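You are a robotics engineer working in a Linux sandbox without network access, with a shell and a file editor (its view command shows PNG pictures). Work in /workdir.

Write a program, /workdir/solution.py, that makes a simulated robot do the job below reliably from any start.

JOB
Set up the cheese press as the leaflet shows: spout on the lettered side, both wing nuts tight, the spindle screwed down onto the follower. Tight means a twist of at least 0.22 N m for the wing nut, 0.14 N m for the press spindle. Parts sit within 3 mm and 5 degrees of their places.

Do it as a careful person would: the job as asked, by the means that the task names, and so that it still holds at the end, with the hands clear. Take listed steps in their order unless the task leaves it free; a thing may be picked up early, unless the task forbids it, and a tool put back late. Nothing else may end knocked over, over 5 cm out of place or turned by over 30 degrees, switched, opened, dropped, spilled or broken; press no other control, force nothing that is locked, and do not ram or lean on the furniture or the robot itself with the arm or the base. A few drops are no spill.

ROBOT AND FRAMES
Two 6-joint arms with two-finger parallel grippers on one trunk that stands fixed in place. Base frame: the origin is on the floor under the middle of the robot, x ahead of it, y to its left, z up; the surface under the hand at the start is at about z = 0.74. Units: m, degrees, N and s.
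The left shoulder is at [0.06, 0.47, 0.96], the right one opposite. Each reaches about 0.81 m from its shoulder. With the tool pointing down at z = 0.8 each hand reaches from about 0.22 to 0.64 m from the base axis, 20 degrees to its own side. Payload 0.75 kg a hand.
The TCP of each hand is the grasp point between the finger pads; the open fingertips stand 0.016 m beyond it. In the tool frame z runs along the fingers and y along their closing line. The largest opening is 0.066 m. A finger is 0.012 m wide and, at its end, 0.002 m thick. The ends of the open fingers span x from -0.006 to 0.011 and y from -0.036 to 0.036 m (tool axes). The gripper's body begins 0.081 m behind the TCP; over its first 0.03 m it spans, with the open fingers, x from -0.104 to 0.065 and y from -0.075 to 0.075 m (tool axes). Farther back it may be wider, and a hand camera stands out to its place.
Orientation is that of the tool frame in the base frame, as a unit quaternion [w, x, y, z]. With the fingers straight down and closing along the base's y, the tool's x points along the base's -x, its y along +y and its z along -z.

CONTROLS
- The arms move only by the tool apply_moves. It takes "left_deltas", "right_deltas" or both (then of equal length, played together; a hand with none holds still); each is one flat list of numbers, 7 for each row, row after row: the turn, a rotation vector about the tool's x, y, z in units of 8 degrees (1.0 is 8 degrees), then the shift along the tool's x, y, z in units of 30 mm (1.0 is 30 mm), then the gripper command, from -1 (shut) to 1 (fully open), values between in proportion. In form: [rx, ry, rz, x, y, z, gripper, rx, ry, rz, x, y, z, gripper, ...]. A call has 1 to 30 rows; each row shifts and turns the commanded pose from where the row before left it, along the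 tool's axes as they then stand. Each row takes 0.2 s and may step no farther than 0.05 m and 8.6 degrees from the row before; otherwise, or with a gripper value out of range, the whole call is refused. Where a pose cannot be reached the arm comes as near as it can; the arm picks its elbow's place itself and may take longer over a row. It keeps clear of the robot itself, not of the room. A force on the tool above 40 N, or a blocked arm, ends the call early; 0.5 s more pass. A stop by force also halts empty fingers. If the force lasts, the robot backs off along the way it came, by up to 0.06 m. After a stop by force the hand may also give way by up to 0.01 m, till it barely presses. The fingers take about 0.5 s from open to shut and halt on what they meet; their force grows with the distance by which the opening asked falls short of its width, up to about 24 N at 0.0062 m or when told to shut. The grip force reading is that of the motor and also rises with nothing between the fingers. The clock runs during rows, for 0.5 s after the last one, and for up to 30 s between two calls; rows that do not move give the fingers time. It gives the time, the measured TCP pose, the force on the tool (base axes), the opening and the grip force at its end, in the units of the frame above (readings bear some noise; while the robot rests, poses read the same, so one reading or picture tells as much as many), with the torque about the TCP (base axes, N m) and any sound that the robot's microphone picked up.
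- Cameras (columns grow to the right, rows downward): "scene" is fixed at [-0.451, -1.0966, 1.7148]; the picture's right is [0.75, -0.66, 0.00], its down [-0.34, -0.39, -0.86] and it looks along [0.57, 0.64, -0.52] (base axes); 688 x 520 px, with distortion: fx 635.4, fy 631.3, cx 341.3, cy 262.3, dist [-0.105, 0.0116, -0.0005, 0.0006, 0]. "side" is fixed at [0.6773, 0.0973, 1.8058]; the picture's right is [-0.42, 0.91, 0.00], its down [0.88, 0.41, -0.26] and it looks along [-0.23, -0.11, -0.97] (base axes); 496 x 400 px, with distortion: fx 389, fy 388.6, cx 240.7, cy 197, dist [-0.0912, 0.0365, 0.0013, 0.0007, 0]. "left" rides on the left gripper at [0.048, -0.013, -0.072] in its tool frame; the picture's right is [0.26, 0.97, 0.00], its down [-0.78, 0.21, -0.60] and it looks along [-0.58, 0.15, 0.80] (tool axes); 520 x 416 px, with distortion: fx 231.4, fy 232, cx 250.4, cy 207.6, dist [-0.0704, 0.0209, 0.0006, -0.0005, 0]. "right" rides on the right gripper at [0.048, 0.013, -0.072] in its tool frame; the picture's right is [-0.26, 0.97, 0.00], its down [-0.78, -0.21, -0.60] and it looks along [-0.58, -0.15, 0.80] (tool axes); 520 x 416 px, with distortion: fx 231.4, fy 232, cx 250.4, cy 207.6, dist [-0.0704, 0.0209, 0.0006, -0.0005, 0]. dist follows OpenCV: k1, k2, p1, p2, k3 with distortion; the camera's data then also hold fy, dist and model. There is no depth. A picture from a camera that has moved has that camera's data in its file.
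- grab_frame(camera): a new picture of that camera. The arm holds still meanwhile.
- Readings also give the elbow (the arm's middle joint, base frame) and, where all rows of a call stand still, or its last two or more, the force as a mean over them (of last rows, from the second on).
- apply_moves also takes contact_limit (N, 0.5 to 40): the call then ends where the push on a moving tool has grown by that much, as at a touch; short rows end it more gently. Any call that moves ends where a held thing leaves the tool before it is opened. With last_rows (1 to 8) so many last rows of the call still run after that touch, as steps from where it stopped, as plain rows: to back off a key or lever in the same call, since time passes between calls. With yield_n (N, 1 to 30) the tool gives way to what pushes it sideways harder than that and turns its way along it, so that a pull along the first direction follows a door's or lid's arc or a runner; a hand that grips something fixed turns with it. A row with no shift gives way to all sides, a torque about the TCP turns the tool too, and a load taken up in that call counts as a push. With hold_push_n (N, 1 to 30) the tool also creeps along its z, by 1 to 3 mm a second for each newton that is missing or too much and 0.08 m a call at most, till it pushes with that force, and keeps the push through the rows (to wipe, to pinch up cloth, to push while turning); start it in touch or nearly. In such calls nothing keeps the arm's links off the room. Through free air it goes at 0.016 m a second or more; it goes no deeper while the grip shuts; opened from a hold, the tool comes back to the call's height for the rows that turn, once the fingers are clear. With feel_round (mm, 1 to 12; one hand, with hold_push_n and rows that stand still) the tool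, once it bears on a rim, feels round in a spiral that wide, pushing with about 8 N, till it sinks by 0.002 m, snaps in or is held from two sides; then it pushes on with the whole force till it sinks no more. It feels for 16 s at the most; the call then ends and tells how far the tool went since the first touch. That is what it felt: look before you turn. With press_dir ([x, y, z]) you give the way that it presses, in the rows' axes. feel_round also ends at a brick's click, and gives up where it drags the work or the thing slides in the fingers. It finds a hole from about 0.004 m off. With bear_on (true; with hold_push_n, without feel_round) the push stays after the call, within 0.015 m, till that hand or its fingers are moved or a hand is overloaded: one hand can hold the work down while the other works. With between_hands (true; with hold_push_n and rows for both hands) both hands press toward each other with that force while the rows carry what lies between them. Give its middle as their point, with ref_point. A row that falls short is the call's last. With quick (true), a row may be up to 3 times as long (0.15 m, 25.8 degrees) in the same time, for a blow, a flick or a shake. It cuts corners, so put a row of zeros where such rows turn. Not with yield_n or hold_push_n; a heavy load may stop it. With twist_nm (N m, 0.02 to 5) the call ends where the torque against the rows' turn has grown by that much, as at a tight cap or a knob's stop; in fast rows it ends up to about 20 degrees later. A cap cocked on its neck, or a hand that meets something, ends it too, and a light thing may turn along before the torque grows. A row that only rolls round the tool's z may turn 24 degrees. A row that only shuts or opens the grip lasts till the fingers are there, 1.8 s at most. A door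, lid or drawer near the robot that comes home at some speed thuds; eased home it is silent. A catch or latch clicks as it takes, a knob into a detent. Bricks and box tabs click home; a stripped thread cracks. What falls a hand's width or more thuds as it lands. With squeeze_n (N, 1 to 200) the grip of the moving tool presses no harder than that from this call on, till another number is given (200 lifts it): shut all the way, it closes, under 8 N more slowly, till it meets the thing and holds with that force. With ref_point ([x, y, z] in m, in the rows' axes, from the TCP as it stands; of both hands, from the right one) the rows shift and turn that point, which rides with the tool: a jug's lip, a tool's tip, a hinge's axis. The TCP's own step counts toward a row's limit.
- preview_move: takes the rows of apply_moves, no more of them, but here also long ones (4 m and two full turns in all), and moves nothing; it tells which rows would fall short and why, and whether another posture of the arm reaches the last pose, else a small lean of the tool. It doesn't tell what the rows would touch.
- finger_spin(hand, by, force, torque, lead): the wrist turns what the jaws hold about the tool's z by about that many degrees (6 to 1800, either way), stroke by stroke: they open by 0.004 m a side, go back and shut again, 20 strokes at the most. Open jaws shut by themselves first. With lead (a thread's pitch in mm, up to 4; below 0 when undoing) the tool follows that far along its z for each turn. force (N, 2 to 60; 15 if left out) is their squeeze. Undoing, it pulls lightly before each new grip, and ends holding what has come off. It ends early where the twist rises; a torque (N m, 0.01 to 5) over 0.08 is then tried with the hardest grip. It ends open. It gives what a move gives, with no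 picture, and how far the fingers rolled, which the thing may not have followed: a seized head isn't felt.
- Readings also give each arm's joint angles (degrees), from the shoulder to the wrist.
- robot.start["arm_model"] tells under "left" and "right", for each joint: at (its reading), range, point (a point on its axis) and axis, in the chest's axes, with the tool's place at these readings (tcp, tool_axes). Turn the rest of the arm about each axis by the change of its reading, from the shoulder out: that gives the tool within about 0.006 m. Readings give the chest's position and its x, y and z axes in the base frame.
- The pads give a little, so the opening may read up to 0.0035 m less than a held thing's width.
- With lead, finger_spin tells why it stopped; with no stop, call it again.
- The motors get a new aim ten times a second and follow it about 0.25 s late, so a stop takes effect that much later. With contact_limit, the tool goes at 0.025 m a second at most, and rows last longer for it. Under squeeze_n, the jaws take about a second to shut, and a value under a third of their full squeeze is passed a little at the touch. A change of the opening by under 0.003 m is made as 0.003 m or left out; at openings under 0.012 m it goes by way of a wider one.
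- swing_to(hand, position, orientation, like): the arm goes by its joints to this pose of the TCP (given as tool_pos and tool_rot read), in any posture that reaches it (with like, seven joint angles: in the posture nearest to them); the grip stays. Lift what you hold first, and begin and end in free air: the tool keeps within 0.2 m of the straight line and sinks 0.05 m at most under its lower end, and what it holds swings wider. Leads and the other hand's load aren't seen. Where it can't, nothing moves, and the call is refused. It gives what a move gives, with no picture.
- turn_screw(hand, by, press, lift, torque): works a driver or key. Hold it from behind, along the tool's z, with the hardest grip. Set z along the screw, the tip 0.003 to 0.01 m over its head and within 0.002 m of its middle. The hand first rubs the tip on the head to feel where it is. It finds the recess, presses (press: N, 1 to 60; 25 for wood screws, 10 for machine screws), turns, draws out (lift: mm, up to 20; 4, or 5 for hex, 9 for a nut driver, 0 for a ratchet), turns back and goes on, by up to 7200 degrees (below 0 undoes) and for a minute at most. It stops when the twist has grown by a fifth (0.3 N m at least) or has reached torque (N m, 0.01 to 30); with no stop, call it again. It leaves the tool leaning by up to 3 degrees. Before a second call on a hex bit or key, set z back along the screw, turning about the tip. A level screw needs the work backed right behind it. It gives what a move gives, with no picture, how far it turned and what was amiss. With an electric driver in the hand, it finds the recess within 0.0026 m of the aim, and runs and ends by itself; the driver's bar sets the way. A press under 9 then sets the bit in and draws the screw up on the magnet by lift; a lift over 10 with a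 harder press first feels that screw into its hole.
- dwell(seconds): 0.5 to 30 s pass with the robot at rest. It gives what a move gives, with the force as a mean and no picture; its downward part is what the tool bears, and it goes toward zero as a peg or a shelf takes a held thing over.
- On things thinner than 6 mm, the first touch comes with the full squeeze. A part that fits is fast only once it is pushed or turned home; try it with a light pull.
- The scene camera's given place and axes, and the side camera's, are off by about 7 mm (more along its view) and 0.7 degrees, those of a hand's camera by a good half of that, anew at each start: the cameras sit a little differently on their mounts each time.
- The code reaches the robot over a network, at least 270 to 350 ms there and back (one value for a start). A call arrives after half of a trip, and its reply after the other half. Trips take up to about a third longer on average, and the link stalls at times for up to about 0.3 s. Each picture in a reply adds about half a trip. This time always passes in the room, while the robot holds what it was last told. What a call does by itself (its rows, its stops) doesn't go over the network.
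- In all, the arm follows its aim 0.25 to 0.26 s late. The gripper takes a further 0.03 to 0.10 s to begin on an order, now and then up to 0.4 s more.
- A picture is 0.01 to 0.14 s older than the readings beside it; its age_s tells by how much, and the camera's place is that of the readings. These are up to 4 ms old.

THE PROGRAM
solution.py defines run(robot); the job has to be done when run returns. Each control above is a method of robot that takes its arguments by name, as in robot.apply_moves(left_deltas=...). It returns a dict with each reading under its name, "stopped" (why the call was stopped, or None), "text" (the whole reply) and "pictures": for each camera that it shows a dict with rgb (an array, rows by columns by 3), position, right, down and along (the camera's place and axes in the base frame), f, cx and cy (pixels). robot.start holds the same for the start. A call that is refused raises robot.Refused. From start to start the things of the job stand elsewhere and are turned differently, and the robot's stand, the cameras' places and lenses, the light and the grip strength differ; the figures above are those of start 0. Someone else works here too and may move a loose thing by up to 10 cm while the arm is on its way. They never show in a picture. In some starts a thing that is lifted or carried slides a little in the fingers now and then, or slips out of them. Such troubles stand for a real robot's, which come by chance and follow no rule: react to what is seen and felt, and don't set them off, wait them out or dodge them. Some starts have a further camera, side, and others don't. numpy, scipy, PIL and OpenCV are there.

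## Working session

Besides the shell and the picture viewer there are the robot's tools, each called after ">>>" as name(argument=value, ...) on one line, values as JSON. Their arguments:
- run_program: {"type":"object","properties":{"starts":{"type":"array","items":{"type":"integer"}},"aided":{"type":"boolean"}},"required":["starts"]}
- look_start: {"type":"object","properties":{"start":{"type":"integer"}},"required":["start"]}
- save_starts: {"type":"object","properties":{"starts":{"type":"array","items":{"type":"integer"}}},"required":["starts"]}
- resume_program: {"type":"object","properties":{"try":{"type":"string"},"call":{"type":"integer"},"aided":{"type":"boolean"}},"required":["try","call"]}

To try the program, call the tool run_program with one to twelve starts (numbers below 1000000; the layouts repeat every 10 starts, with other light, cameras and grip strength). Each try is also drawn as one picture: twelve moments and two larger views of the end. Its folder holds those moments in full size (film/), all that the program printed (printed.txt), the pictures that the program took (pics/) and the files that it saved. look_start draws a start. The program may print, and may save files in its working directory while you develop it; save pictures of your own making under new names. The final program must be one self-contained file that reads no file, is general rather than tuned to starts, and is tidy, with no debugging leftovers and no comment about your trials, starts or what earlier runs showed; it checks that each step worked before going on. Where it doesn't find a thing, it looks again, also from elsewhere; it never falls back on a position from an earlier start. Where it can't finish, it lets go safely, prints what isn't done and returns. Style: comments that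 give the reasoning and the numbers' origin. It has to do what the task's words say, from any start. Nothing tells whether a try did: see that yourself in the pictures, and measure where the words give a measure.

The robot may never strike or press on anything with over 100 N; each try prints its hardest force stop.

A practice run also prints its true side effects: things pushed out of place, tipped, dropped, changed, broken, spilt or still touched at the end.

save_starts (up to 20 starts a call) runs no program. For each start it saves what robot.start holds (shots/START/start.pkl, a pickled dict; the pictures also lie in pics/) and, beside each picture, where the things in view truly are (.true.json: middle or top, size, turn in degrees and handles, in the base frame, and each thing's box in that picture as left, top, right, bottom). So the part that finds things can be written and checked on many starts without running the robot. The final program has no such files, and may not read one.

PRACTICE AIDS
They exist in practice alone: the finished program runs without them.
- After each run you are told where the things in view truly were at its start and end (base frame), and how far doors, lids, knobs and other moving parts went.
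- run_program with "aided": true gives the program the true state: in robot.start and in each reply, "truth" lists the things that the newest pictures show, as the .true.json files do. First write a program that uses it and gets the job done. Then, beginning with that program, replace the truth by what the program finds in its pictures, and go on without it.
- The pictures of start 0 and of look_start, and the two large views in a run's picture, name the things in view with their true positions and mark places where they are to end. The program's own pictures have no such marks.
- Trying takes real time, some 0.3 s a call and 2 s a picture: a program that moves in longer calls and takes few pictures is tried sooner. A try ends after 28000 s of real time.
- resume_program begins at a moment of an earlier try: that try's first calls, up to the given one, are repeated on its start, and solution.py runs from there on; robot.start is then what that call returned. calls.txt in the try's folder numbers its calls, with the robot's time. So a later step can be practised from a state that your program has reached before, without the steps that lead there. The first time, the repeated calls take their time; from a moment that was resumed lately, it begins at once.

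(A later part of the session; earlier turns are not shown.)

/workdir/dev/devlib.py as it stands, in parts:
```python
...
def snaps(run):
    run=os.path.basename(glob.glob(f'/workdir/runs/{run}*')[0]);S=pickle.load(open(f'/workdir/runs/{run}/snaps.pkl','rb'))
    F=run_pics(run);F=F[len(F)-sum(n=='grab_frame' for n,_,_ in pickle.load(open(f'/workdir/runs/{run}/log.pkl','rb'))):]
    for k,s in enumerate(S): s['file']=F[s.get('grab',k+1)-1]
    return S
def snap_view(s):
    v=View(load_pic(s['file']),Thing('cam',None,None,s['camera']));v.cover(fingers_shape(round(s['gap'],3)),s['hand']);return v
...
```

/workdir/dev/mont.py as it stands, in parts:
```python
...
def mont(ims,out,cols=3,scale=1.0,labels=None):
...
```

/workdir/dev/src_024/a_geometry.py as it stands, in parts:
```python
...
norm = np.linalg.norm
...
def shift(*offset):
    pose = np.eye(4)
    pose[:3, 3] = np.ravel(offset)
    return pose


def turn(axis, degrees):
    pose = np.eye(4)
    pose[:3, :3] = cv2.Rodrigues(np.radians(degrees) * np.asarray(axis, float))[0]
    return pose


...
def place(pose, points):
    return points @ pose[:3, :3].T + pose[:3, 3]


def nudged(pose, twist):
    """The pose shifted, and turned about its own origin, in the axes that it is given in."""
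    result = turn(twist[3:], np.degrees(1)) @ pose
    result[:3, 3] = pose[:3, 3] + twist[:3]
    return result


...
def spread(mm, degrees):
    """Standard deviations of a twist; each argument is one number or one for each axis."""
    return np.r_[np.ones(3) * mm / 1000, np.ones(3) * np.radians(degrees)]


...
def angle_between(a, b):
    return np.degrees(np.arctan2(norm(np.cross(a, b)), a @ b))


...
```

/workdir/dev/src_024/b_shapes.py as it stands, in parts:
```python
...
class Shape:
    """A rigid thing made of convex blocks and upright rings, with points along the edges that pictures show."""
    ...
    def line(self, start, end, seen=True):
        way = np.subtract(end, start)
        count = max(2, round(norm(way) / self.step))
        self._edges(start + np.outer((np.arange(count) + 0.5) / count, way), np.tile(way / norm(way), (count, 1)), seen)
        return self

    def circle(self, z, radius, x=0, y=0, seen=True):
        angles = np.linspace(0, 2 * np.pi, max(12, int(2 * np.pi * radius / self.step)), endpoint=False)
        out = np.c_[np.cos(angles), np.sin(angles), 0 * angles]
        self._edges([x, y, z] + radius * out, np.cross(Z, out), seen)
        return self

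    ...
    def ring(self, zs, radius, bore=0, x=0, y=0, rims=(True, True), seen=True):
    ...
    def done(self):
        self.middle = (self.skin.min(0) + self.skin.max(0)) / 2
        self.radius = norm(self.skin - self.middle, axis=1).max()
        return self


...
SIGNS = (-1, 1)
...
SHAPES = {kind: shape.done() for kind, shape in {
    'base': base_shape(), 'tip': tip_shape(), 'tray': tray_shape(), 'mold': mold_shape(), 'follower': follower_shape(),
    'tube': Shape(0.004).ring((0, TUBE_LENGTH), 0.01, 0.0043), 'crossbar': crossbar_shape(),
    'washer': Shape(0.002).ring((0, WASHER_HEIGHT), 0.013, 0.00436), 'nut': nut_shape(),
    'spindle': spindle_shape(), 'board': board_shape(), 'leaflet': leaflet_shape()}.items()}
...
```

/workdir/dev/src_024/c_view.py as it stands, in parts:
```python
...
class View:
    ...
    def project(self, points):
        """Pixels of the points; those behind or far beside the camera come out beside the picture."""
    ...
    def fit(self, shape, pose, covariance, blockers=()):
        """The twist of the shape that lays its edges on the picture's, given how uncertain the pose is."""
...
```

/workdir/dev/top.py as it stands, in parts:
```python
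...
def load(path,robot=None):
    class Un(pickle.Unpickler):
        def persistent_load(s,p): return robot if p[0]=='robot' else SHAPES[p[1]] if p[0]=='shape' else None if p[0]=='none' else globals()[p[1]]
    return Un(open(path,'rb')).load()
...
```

View /workdir/v/o.png

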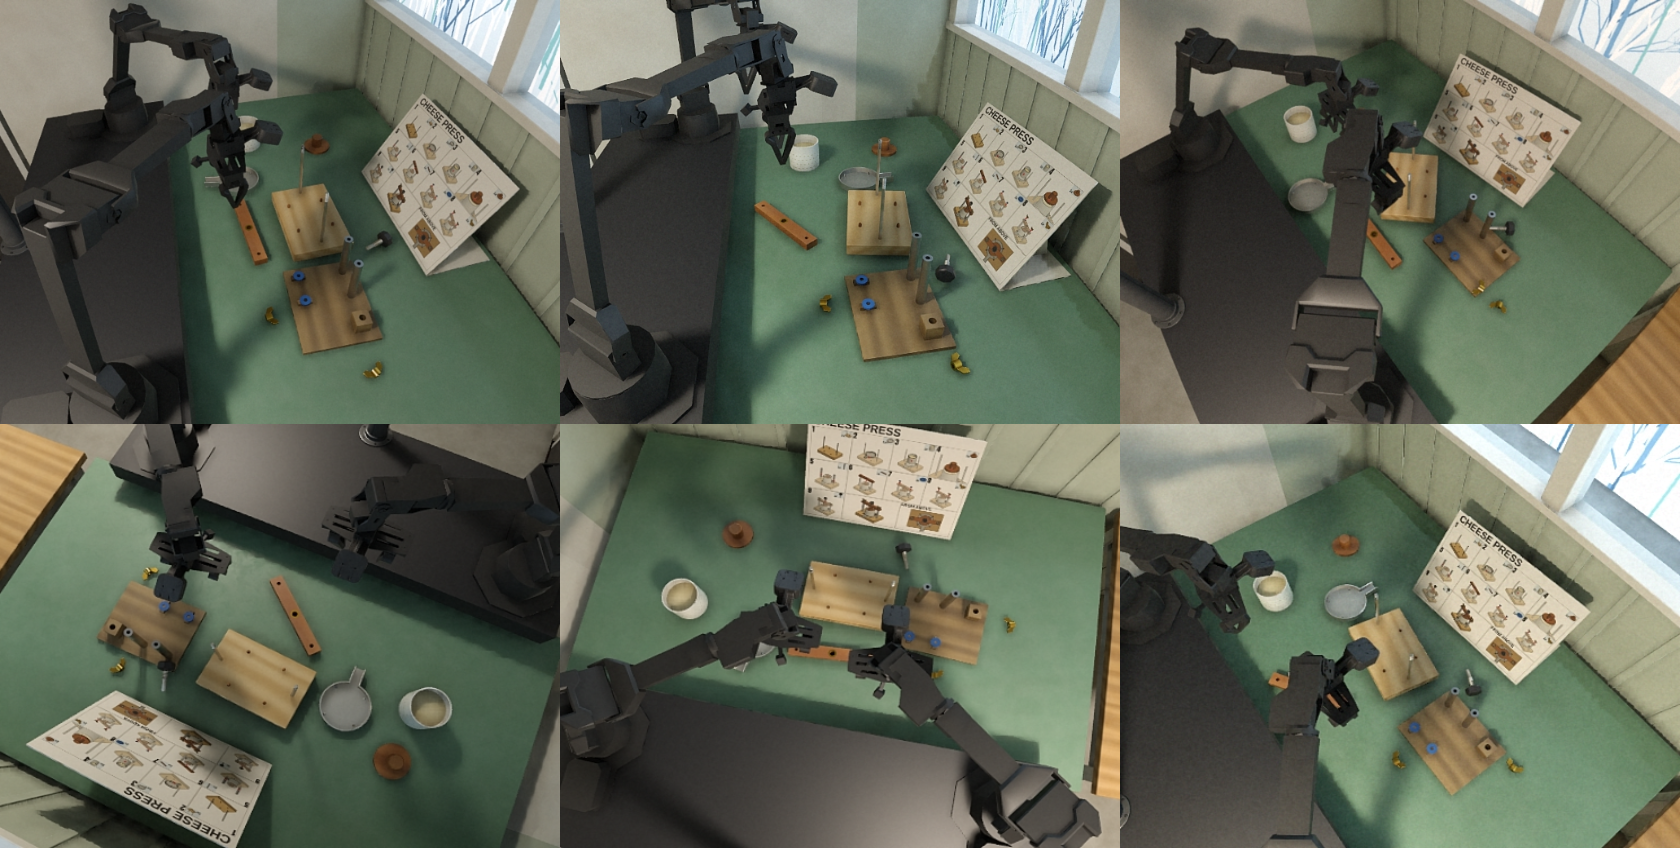

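```bash
cd /workdir/dev; cat > u1.py <<'E'
from top import *
M={'foot':Shape(.004).circle(.0035,.0588),'rim':Shape(.004).circle(.0198,.0588),'nubs':Shape(.002),'spout':Shape(.002)}
for a in SIGNS:
    M['spout'].line([a*.0112,-.1,.02],[a*.0112,-.064,.02])
    for b in SIGNS: M['nubs'].ring((.003,.0095),.0028,x=a*.037,y=b*.037,rims=(False,False))
M={k:v.done() for k,v in M.items()};ims=[]
for run in ('024_start58','024_start54','024_start52','024_start57','024_start59','024_start50'):
    L=pickle.load(open(f'/workdir/runs/{run}/log.pkl','rb'));n=0
    for s in snaps(run):
        T=[t for t in L[s['call']-1][2].get('truth') or [] if 'tray' in t['name']]
        P=[t for t in s['things'] if t[0]=='tray' and not t[2]]
        if not T or not P or s['gap']<.06: continue
        P=P[0][1];T=T[0]
        if norm(place(P,SHAPES['tray'].middle)[:2]-T['centre'][:2])>.012 or norm(P[:3,3]-s['camera'][:3,3])>.28 or 20<angle_between(P[:3,2],Z)<160 or max(s['fits'].values(),default=0)<.5: continue
        if T['tilt']<90 and n>3: continue
        n+=1
        v=snap_view(s);U=P if P[2,2]>0 else P@shift(0,0,.02)@turn(Y,180);D=U@shift(0,0,.02)@turn(Y,180);C=np.diag(spread(1.5,1)**2)
        fu=v.fit(SHAPES['tray'],U,C);fd=v.fit(SHAPES['tray'],D,C);U=nudged(U,fu.twist)
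        o={k:v.fit(m,U,np.diag(spread(.3,.2)**2),[(SHAPES['tray'],U@shift(0,0,-.001))] if k=='foot' else []) for k,m in M.items()}
        print(run[-2:],s['call'],'tilt',T['tilt'],'d',round(norm(U[:3,3]-v.eye),2),'ang',round(angle_between(v.eye-U[:3,3],Z)),f'up {fu.quality:.2f} down {fd.quality:.2f}',' '.join(f'{k} {f.quality:.2f}/{f.points}' for k,f in o.items()))
        if len(ims)<8 and (T['tilt']>90 or n<2): c=v.project(U[:3,3]);ims.append(cv2.resize(cv2.getRectSubPix(cv2.imread(s['file']),(200,200),tuple(c)),None,fx=2,fy=2))
mont(ims,'/workdir/v/o.png',4,1)
E
python3 u1.py
```

```text
58 32 tilt 0 d 0.2 ang 58 up 0.00 down 0.00 foot 0.00/0 rim 0.00/0 nubs 0.00/0 spout 0.00/0
58 113 tilt 0 d 0.15 ang 25 up 0.95 down 0.99 foot 0.00/0 rim 0.74/54 nubs 0.83/12 spout 1.00/36
58 129 tilt 0 d 0.26 ang 4 up 0.92 down 1.00 foot 0.00/0 rim 0.76/92 nubs 0.75/24 spout 1.00/36
58 131 tilt 0 d 0.24 ang 25 up 0.89 down 0.97 foot 0.00/0 rim 0.78/92 nubs 0.46/24 spout 1.00/36
58 200 tilt 180 d 0.24 ang 25 up 0.61 down 0.86 foot 0.00/0 rim 0.23/92 nubs 0.00/24 spout 0.42/36
58 202 tilt 180 d 0.19 ang 39 up 0.56 down 0.74 foot 0.00/0 rim 0.23/71 nubs 0.04/24 spout 0.00/36
54 158 tilt 0 d 0.21 ang 66 up 0.73 down 0.77 foot 0.00/0 rim 0.67/42 nubs 0.00/0 spout 0.89/36
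54 167 tilt 0 d 0.26 ang 62 up 0.00 down 0.00 foot 0.00/0 rim 0.00/0 nubs 0.00/0 spout 0.00/0
54 196 tilt 0 d 0.14 ang 24 up 0.00 down 0.00 foot 0.00/0 rim 0.00/0 nubs 0.00/0 spout 0.00/0
54 211 tilt 0 d 0.18 ang 32 up 0.00 down 0.00 foot 0.00/0 rim 0.00/0 nubs 0.00/0 spout 0.00/0
54 395 tilt 180 d 0.24 ang 25 up 0.48 down 0.74 foot 0.00/0 rim 0.09/92 nubs 0.00/24 spout 0.00/36
54 397 tilt 180 d 0.17 ang 41 up 0.51 down 0.66 foot 0.00/0 rim 0.41/61 nubs 0.06/18 spout 0.14/36
52 257 tilt 0 d 0.23 ang 13 up 0.96 down 0.99 foot 0.00/0 rim 0.90/79 nubs 0.94/18 spout 1.00/36
52 260 tilt 0 d 0.15 ang 21 up 0.86 down 0.88 foot 0.00/0 rim 0.68/37 nubs 0.83/12 spout 1.00/36
52 283 tilt 0 d 0.26 ang 5 up 0.94 down 1.00 foot 0.00/0 rim 0.86/92 nubs 0.67/24 spout 1.00/36
52 285 tilt 0 d 0.16 ang 27 up 0.93 down 0.95 foot 0.00/0 rim 0.80/44 nubs 1.00/12 spout 1.00/36
57 32 tilt 0 d 0.22 ang 68 up 0.00 down 0.00 foot 0.00/0 rim 0.00/0 nubs 0.00/0 spout 0.00/0
57 57 tilt 0 d 0.16 ang 38 up 0.00 down 0.00 foot 0.00/0 rim 0.00/0 nubs 0.00/0 spout 0.00/0
57 73 tilt 0 d 0.15 ang 11 up 0.00 down 0.00 foot 0.00/0 rim 0.00/0 nubs 0.00/0 spout 0.00/0
57 75 tilt 0 d 0.15 ang 27 up 0.87 down 0.85 foot 0.00/0 rim 0.93/41 nubs 0.69/13 spout 0.00/0
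57 245 tilt 180 d 0.24 ang 25 up 0.60 down 0.80 foot 0.00/0 rim 0.21/92 nubs 0.00/24 spout 0.36/36
59 32 tilt 0 d 0.15 ang 57 up 0.00 down 0.00 foot 0.00/0 rim 0.00/0 nubs 0.00/0 spout 0.00/0
59 69 tilt 0 d 0.14 ang 27 up 0.81 down 1.00 foot 0.00/0 rim 0.61/38 nubs 0.73/15 spout 0.00/0
59 88 tilt 0 d 0.26 ang 5 up 0.92 down 0.99 foot 0.00/0 rim 0.82/92 nubs 0.71/24 spout 1.00/36
59 90 tilt 0 d 0.24 ang 27 up 0.89 down 0.96 foot 0.00/0 rim 0.88/92 nubs 0.33/24 spout 1.00/35
59 209 tilt 180 d 0.25 ang 19 up 0.53 down 0.84 foot 0.00/0 rim 0.00/92 nubs 0.00/24 spout 0.50/36
50 32 tilt 0 d 0.24 ang 62 up 0.93 down 1.00 foot 0.00/0 rim 0.80/46 nubs 0.00/0 spout 0.00/0
50 41 tilt 0 d 0.24 ang 61 up 0.00 down 0.00 foot 0.00/0 rim 0.00/0 nubs 0.00/0 spout 0.00/0
50 75 tilt 0 d 0.15 ang 27 up 0.91 down 0.92 foot 0.00/0 rim 0.89/38 nubs 0.83/12 spout 0.97/36
50 91 tilt 0 d 0.26 ang 4 up 0.97 down 1.00 foot 0.00/0 rim 0.91/92 nubs 0.88/24 spout 1.00/36
```

View /workdir/v/o.png

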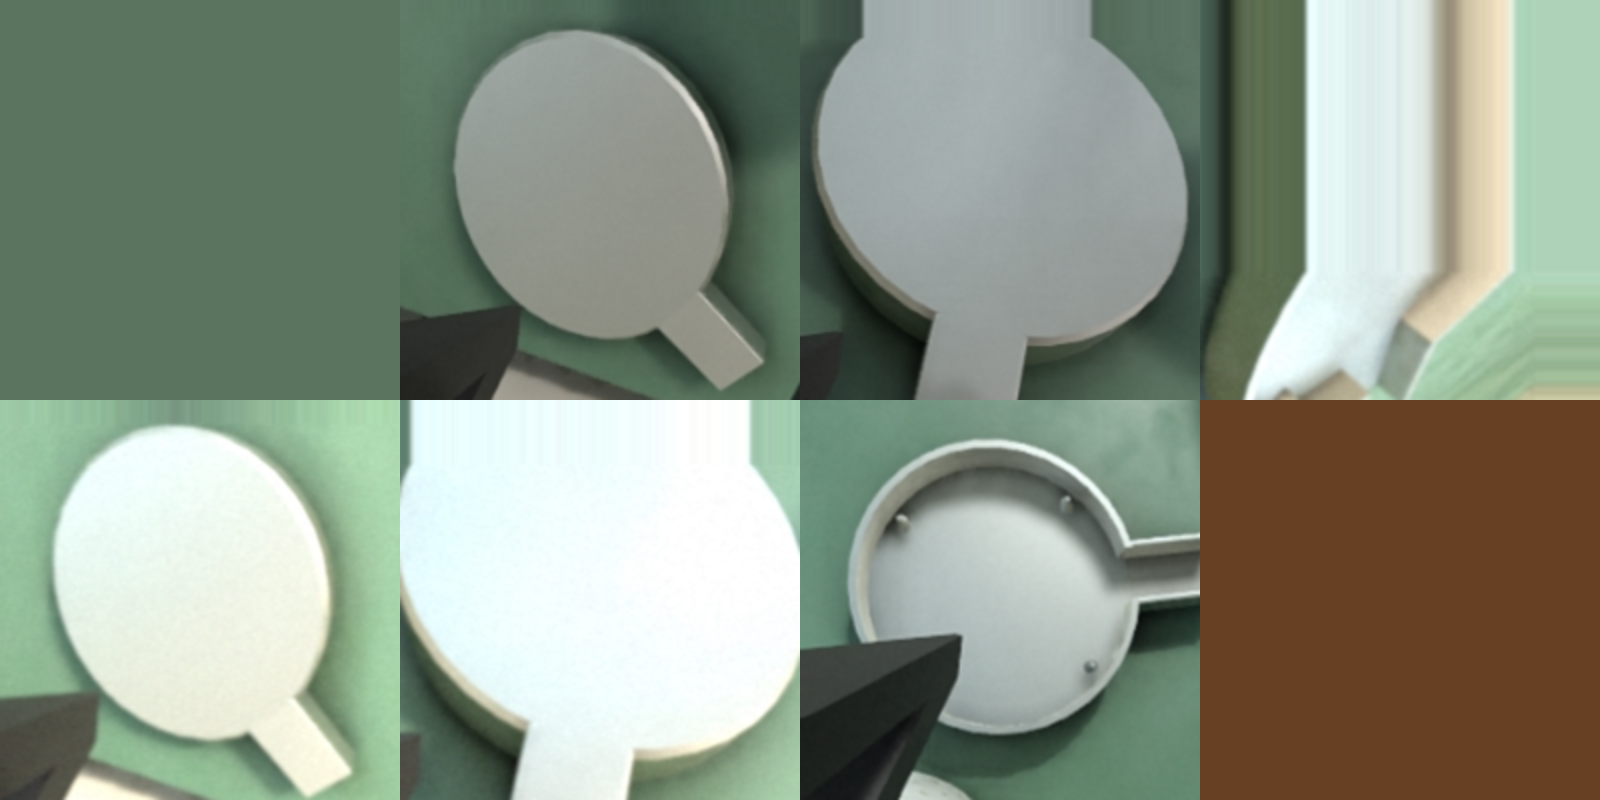

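```bash
cd /workdir; wc -l src/*; cat src/a_geometry.py src/b_shapes.py
```

```text
   130 src/a_geometry.py
   266 src/b_shapes.py
   265 src/c_view.py
   244 src/d_hand.py
   171 src/e_find.py
   100 src/f_scene.py
   276 src/f_sight.py
    99 src/g_skills.py
   104 src/h_drag.py
    66 src/i_parts.py
   171 src/j_job.py
   256 src/k_press.py
    88 src/l_run.py
  2236 total
"""Sets up the cheese press with two soft arms and their hand cameras."""
import contextlib
import functools
import itertools
from collections import namedtuple

import cv2
import numpy as np
from scipy.spatial import ConvexHull, cKDTree
from scipy.spatial.transform import Rotation

# ---------------------------------------------------------------- geometry
# Poses are 4x4 matrices. A twist is a small shift (m) and turn (rad) in one 6-vector.

X, Y, Z = np.eye(3)
TABLE = 0.74
inv = np.linalg.inv
norm = np.linalg.norm


class Trouble(Exception):
    """A step did not work; the text says what was seen."""


def shift(*offset):
    pose = np.eye(4)
    pose[:3, 3] = np.ravel(offset)
    return pose


def turn(axis, degrees):
    pose = np.eye(4)
    pose[:3, :3] = cv2.Rodrigues(np.radians(degrees) * np.asarray(axis, float))[0]
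    return pose


def raised(pose, height):
    return shift(0, 0, height) @ pose


def place(pose, points):
    return points @ pose[:3, :3].T + pose[:3, 3]


def nudged(pose, twist):
    """The pose shifted, and turned about its own origin, in the axes that it is given in."""
    result = turn(twist[3:], np.degrees(1)) @ pose
    result[:3, 3] = pose[:3, 3] + twist[:3]
    return result


def twist_between(start, end):
    return np.r_[end[:3, 3] - start[:3, 3], Rotation.from_matrix(end[:3, :3] @ start[:3, :3].T).as_rotvec()]


def cross_matrix(v):
    return np.array([[0, -v[2], v[1]], [v[2], 0, -v[0]], [-v[1], v[0], 0]])


def spread(mm, degrees):
    """Standard deviations of a twist; each argument is one number or one for each axis."""
    return np.r_[np.ones(3) * mm / 1000, np.ones(3) * np.radians(degrees)]


def heading(vector):
    return np.degrees(np.arctan2(vector[1], vector[0]))


def angle_between(a, b):
    return np.degrees(np.arctan2(norm(np.cross(a, b)), a @ b))


def wrapped(degrees, period=360):
    return (degrees + period / 2) % period - period / 2


def pointing(azimuth, lean, roll=0):
    """A tool that points down, leans by so much towards the azimuth and is then rolled about its fingers."""
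    return turn(Z, azimuth) @ turn(Y, 180 - lean) @ turn(Z, roll)


# -------------------------------------------------------------- kinematics
# Link lengths and joint ranges are those of robot.start["arm_model"]. The six angles are waist, shoulder,
# elbow, forearm roll, wrist pitch and wrist roll. The left arm reads its three roll joints with the other sign.

SHOULDER = {'left': np.array([0.06, 0.47, 0.96]), 'right': np.array([0.06, -0.47, 0.96])}
JOINT_SIGN = {'left': np.array([-1, 1, 1, -1, 1, -1]), 'right': np.ones(6)}
JOINT_AXES = (Z, Y, Y, Z, Y, Z)
LINKS = np.array([[0, 0, 0], [0.06, 0, 0.3], [0, 0, 0.3], [0, 0, 0], [0, 0, 0], [0, 0, 0.1997]])
# Some degrees inside the ranges. Elbow and wrist pitch also stay off their stretched, singular positions.
JOINT_LOW = np.array([-120, -90, 30, -165, 12, -168])
JOINT_HIGH = np.array([120, 66, 165, 165, 120, 168])


def chain(side, angles):
    """The joints' axes, a point on each, and the tool's pose."""
    pose, axes, points = shift(SHOULDER[side]), [], []
    for axis, angle, link in zip(JOINT_AXES, angles, LINKS):
        axes.append(pose[:3, :3] @ axis)
        points.append(pose[:3, 3])
        pose = pose @ turn(axis, angle) @ shift(link)
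    return np.array(axes), np.array(points), pose


def joint_angles(side, tool):
    """The angles with the elbow up and the wrist bent down, or None beyond the arm's reach."""
    upper, fore = norm(LINKS[1]), norm(LINKS[2])
    wrist = place(tool, -LINKS[5]) - SHOULDER[side]
    cosine = (wrist @ wrist - upper ** 2 - fore ** 2) / (2 * upper * fore)
    if abs(cosine) > 1:
        return None
    bend, crook = np.arccos(cosine), np.arctan2(LINKS[1, 0], LINKS[1, 2])
    lean = np.arctan2(norm(wrist[:2]), wrist[2]) - np.arctan2(fore * np.sin(bend), upper + fore * cosine)
    rest = (turn(Z, heading(wrist)) @ turn(Y, np.degrees(lean + bend))).T @ tool
    return np.r_[heading(wrist), np.degrees([lean - crook, bend + crook]), heading(rest[:2, 2]),
                 angle_between(rest[:3, 2], Z), heading([-rest[2, 0], rest[2, 1]])]


def gravity_torques(side, angles):
    """Rough N m on each joint from upper arm, forearm and gripper; they only scale the sag."""
    axes, points, tool = chain(side, angles)
    masses = ((0.8, 0.3 * points[1] + 0.7 * points[2], 1), (0.75, 0.4 * points[2] + 0.6 * points[3], 2),
              (0.9, place(tool, np.array([-0.01, 0, -0.115])), 5))
    torques = np.zeros(6)
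    for mass, centre, last in masses:
        lever = centre - points[:last + 1]
        torques[:last + 1] += 9.81 * mass * (lever[:, 0] * axes[:last + 1, 1] - lever[:, 1] * axes[:last + 1, 0])
    return torques


# ------------------------------------------------------------------ shapes

class Shape:
    """A rigid thing made of convex blocks and upright rings, with points along the edges that pictures show."""
    # A fit is trusted if this part of the points lies on edges of the picture; in a wrong place it is 0.1 to 0.4.
    trust = 0.58

    def __init__(self, step):
        self.step = step
        self.edge_points = self.edge_ways = self.skin = np.zeros((0, 3))
        self.blocks, self.rings, self.rounding = [], [], None

    def _edges(self, points, ways, seen):
        self.skin = np.vstack([self.skin, points])
        if seen:
            self.edge_points = np.vstack([self.edge_points, points])
            self.edge_ways = np.vstack([self.edge_ways, ways])

    def line(self, start, end, seen=True):
        way = np.subtract(end, start)
        count = max(2, round(norm(way) / self.step))
        self._edges(start + np.outer((np.arange(count) + 0.5) / count, way), np.tile(way / norm(way), (count, 1)), seen)
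        return self

    def circle(self, z, radius, x=0, y=0, seen=True):
        angles = np.linspace(0, 2 * np.pi, max(12, int(2 * np.pi * radius / self.step)), endpoint=False)
        out = np.c_[np.cos(angles), np.sin(angles), 0 * angles]
        self._edges([x, y, z] + radius * out, np.cross(Z, out), seen)
        return self

    def block(self, *layers, seen=True):
        """The convex body through these polygons, which have equally many corners."""
        layers = np.array(layers, float)
        for start, end in itertools.chain(zip(layers.reshape(-1, 3), np.roll(layers, 1, 1).reshape(-1, 3)),
                                          zip(layers[:-1].reshape(-1, 3), layers[1:].reshape(-1, 3))):
            self.line(start, end, seen)
        self.skin = np.vstack([self.skin, *layers])
        self.blocks.append(np.unique(ConvexHull(layers.reshape(-1, 3)).equations.round(7), axis=0))
        return self

    def box(self, xs, ys, zs, seen=True):
        corners = (xs[0], ys[0]), (xs[1], ys[0]), (xs[1], ys[1]), (xs[0], ys[1])
        return self.block(*[[(x, y, z) for x, y in corners] for z in zs], seen=seen)

    def ring(self, zs, radius, bore=0, x=0, y=0, rims=(True, True), seen=True):
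        for z, rim in zip(zs, rims):
            for r in filter(None, (radius, bore)):
                self.circle(z, r, x, y, seen and rim)
        for out in (X, Y, -X, -Y):
            self.line([x, y, zs[0]] + radius * out, [x, y, zs[1]] + radius * out, seen=False)
        self.rings.append((x, y, *zs, radius, bore, seen))
        return self

    def without(self, test):
        keep = ~test(*self.edge_points.T)
        self.edge_points, self.edge_ways = self.edge_points[keep], self.edge_ways[keep]
        return self

    def outline(self, eye):
        """Edge points and their directions, with the rings' outlines as they are seen from the eye."""
        points, ways = [self.edge_points], [self.edge_ways]
        for x, y, low, high, radius, _, seen in self.rings:
            if seen:
                count = max(2, round((high - low) / self.step))
                towards = np.arctan2(eye[1] - y, eye[0] - x)
                half = np.arccos(min(1, radius / (np.hypot(eye[0] - x, eye[1] - y) + 1e-9)))
                for angle in (towards - half, towards + half):
                    foot = [x + radius * np.cos(angle), y + radius * np.sin(angle), low]
                    points.append(foot + np.outer((np.arange(count) + 0.5) / count, (high - low) * Z))
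                    ways.append(np.tile(Z, (count, 1)))
        return np.vstack(points), np.vstack(ways)

    def rounded(self, points, ways, eye):
        """Moves the points on the first block's edges to where these show if they are rounded off."""
        if not self.rounding:
            return points
        planes = self.blocks[0]
        out = (abs(points @ planes[:, :3].T + planes[:, 3]) < 1e-6) @ planes[:, :3]
        grazing = np.cross(ways, eye - points)
        grazing *= np.sign((grazing * out).sum(1, keepdims=True)) / norm(grazing, axis=1, keepdims=True)
        shows = np.where((grazing * out).sum(1, keepdims=True) > 1, grazing, out / np.sqrt(2))
        return points + self.rounding * (shows - out) * (norm(out, axis=1, keepdims=True) > 1.2)

    def hides(self, points, eye, grow=-0.0002):
        """Which points have the shape, grown by so much, between themselves and the eye."""
        way = eye - points + 1e-9
        hidden = np.zeros(len(points), bool)
        for planes in self.blocks:
            rate = way @ planes[:, :3].T
            cut = (grow - planes[:, 3] - points @ planes[:, :3].T) / rate
            hidden |= np.where(rate > 0, cut, 1).min(1, initial=1) > np.where(rate < 0, cut, 0).max(1, initial=0)
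        flat = (way[:, :2] ** 2).sum(1)
        for x, y, low, high, radius, bore, _ in self.rings:
            ends = (np.array([[low - grow], [high + grow]]) - points[:, 2]) / way[:, 2]
            out = points[:, :2] - [x, y]
            nearest = -(out * way[:, :2]).sum(1) / flat
            miss = (out ** 2).sum(1) / flat - nearest ** 2
            outer, inner = (np.sqrt(np.maximum(r ** 2 / flat - miss, 0)) for r in (radius + grow, max(bore - grow, 0)))
            enter = np.maximum(np.maximum(ends.min(0), 0), nearest - outer)
            leave = np.minimum(np.minimum(ends.max(0), 1), nearest + outer)
            hidden |= (leave > enter) & ((not bore) | (enter < nearest - inner) | (leave > nearest + inner))
        return hidden

    def distance(self, points):
        """How far the nearest of the points is outside (below 0: inside); a little too low at corners."""
        least = [(points @ planes[:, :3].T + planes[:, 3]).max(1).min() for planes in self.blocks]
        for x, y, low, high, radius, bore, _ in self.rings:
            out = np.hypot(points[:, 0] - x, points[:, 1] - y)
            across = np.maximum(out - radius, bore - out) if bore else out - radius
            least.append(np.maximum(across, np.maximum(low - points[:, 2], points[:, 2] - high)).min())
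        return min(least)

    def done(self):
        self.middle = (self.skin.min(0) + self.skin.max(0)) / 2
        self.radius = norm(self.skin - self.middle, axis=1).max()
        return self


def clearance(shape, pose, other, other_pose, enough=0.03):
    apart = norm(place(pose, shape.middle) - place(other_pose, other.middle)) - shape.radius - other.radius
    if apart > enough:
        return apart
    relative = inv(other_pose) @ pose
    return min(other.distance(place(relative, shape.skin)), shape.distance(place(inv(relative), other.skin)))


# The parts' sizes, measured in close pictures. Each has its origin in the middle of its underside, z up.
ROD_X, ROD_TOP, ROD_RADIUS = 0.095, 0.2055, 0.004
BASE_HALF, BASE_TOP = (0.12, 0.08), 0.035
TUBE_LENGTH, BAR_HEIGHT, WASHER_HEIGHT, SPINDLE_LENGTH = 0.124, 0.02, 0.004, 0.074
BOARD_TOP, SPOUT_LENGTH = 0.01, 0.1046
BOARD_HALF, STANDS, STAND_TOP = (0.11, 0.09), ((-0.08, -0.057), (-0.01, -0.057)), 0.02
PLATES = {'base': (BASE_HALF, BASE_TOP), 'board': (BOARD_HALF, BOARD_TOP)}
SIGNS = (-1, 1)


def both(half):
    return -half, half


def base_shape():
    """It stands on hidden feet. The lettering, and so the spout, is on the side of -y. Rods and pegs taper."""
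    shape = Shape(0.006).box(both(BASE_HALF[0]), both(BASE_HALF[1]), (0.005, BASE_TOP))
    shape.rounding = 0.0025
    for sign in SIGNS:
        shape.ring((BASE_TOP, 0.2015), ROD_RADIUS, x=sign * ROD_X, rims=(True, False))
        shape.ring((0.2015, ROD_TOP), 0.003, x=sign * ROD_X, seen=False)
        for other in SIGNS:
            shape.ring((BASE_TOP, 0.043), 0.0038, x=sign * 0.0475, y=other * 0.0475, rims=(True, False))
            shape.ring((0.043, 0.047), 0.002, x=sign * 0.0475, y=other * 0.0475, seen=False)
    return shape


def tip_shape():
    """A rod's threaded end, with the origin at its top."""
    shape = Shape(0.002).ring((-0.025, -0.003), 0.0039, rims=(False, False))
    return shape.ring((-0.003, 0), 0.0029, seen=False).circle(0, 0.0029)


def tray_shape():
    """A round dish with four nubs that centre the mold; its wall is open towards the spout, along -y."""
    shape = Shape(0.004).ring((0.002, 0.0198), 0.062, 0.0588, rims=(False, True)).circle(0.0018, 0.062)
    for sign in SIGNS:
        shape.box((sign * 0.0112, sign * 0.0137), (-SPOUT_LENGTH, -0.06), (0.0018, 0.02))
        for other in SIGNS:
            shape.ring((0.003, 0.0095), 0.0028, x=sign * 0.037, y=other * 0.037, rims=(False, False))
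    shape.without(lambda x, y, z: (abs(x) < 0.016) & (y < 0) & (y > -0.0621))
    return shape.ring((0, 0.003), 0.061, seen=False).box(both(0.0137), (-SPOUT_LENGTH, -0.06), (0.0018, 0.003), seen=False)


def mold_shape():
    """It is filled with curd up to 58 mm."""
    shape = Shape(0.005).ring((0.058, 0.085), 0.048, 0.0448, rims=(False, True)).circle(0.0016, 0.048)
    return shape.ring((0, 0.0584), 0.048, rims=(False, False)).circle(0.0584, 0.0445)


def follower_shape():
    shape = Shape(0.004).ring((0, 0.008), 0.0435).ring((0.008, 0.0425), 0.0178, rims=(True, False))
    return shape.ring((0.0425, 0.045), 0.0155, seen=False).circle(0.045, 0.0155)


def crossbar_shape():
    shape = Shape(0.005).box(both(0.115), both(0.017), (0, BAR_HEIGHT))
    for x, radius in ((-ROD_X, 0.0045), (ROD_X, 0.0045), (0, 0.0068), (0, 0.011)):
        shape.circle(BAR_HEIGHT, radius, x)
    return shape


def nut_shape():
    """The wings lie along x."""
    shape = Shape(0.0025).ring((0, 0.014), 0.0085, 0.00415)
    wing = (0.0084, 0.0031), (0.0206, 0.0094), (0.0225, 0.021), (0.0144, 0.0222), (0.0084, 0.0146)
    for sign in SIGNS:
        shape.block(*[[(sign * x, y, z) for x, z in wing] for y in both(0.0015)])
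    return shape


def spindle_shape():
    """A plain pilot, the thread, and an eight-sided knob with flats that face x and y. Its black edges hardly show."""
    shape = Shape(0.003).ring((0, 0.003), 0.003, rims=(True, False)).ring((0.003, 0.026), 0.0042, rims=(False, False))
    shape.ring((0.026, 0.0535), 0.0052, rims=(False, False))
    shape.trust = 0.48
    corners = np.array([place(turn(Z, 22.5 + 45 * k), X) for k in range(8)]) / np.cos(np.radians(22.5))
    knob = (0.0535, 0.0145), (0.0571, 0.0205), (0.071, 0.0205), (SPINDLE_LENGTH, 0.0173)
    return shape.block(*[corners * half + z * Z for z, half in knob])


def board_shape():
    """The parts board with the spindle's holder, the two stands that the washers lie on and the tubes' pegs."""
    shape = Shape(0.007).box(both(BOARD_HALF[0]), both(BOARD_HALF[1]), (0, BOARD_TOP))
    shape.box((0.052, 0.088), (0.032, 0.068), (BOARD_TOP, 0.045)).circle(0.045, 0.007, 0.07, 0.05)
    for x, y in STANDS:
        shape.box((x - 0.005, x + 0.005), (y - 0.013, y + 0.013), (BOARD_TOP, STAND_TOP), seen=False)
        shape.ring((BOARD_TOP, 0.038), 0.0035, x=x, y=0.055, seen=False)
    return shape


def leaflet_shape():
    """An A3 sheet that leans back on its stand; the origin is the middle of its foot."""
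    shape = Shape(0.012).block(*[[(x, 0, 0), (x, 0.134, 0.265), (x, 0.193, 0)] for x in both(0.21)])
    return shape.without(lambda x, y, z: y > 0.51 * z + 0.002)


SHAPES = {kind: shape.done() for kind, shape in {
    'base': base_shape(), 'tip': tip_shape(), 'tray': tray_shape(), 'mold': mold_shape(), 'follower': follower_shape(),
    'tube': Shape(0.004).ring((0, TUBE_LENGTH), 0.01, 0.0043), 'crossbar': crossbar_shape(),
    'washer': Shape(0.002).ring((0, WASHER_HEIGHT), 0.013, 0.00436), 'nut': nut_shape(),
    'spindle': spindle_shape(), 'board': board_shape(), 'leaflet': leaflet_shape()}.items()}

FLANGE = Shape(0.002).circle(BAR_HEIGHT, 0.011).done()

# A finger in the tool frame as (z, x from, x to, thickness), from the hand pictures and the robot's description.
TIP, PAD_X = 0.0162, 0.003  # where the fingers end, and their middle there
FINGER = (TIP, -0.0013, 0.0087, 0.002), (-0.02, -0.0145, 0.0155, 0.0172), (-0.07, -0.032, 0.027, 0.04)
# The finger's edges that the hand camera sees against the room; y counts outwards from the pad.
FINGER_EDGES = (((0.0087, -0.0001, 0.0165), (-0.0013, -0.0004, 0.0158)),
                ((-0.0013, -0.0004, 0.0158), (-0.0233, 0.0057, -0.045)),
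                ((0.0087, -0.0001, 0.0165), (0.0155, 0.0172, -0.02)))


@functools.lru_cache(100)
def fingers_shape(gap):
    shape = Shape(0.006)
    for sign in SIGNS:
        shape.block(*[[(x, sign * (gap / 2 + y), z) for x, y in ((back, 0), (front, 0), (front, thick), (back, thick))]
                      for z, back, front, thick in FINGER], seen=False)
    return shape.done()


def finger_edges(gap):
    shape = Shape(0.003)
    for sign, ends in itertools.product(SIGNS, FINGER_EDGES):
        shape.line(*[np.array([x, sign * (gap / 2 + y), z]) for x, y, z in ends])
    return shape.done()


# The gripper behind the fingers: rail, motor, the bracket on one side and the camera on the other.
GRIPPER = (Shape(0.012).box(both(0.035), both(0.075), (-0.14, -0.07)).box(both(0.04), both(0.04), (-0.23, -0.14))
           .box((-0.11, -0.03), both(0.035), (-0.16, -0.1)).box((0.03, 0.07), both(0.035), (-0.11, -0.058)).done())

# What belongs to the robot's place: its platform, the arms' feet, and the wall behind the table.
PLATFORM_EDGE = 0.185
ROOM = (Shape(1).box((-0.4, PLATFORM_EDGE), both(0.6), (0.5, 0.81)).box((0.92, 1.2), both(1), (0.5, 2))
        .ring((0.8, 1.02), 0.09, 0, *SHOULDER['left'][:2]).ring((0.8, 1.02), 0.09, 0, *SHOULDER['right'][:2]).done())
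```

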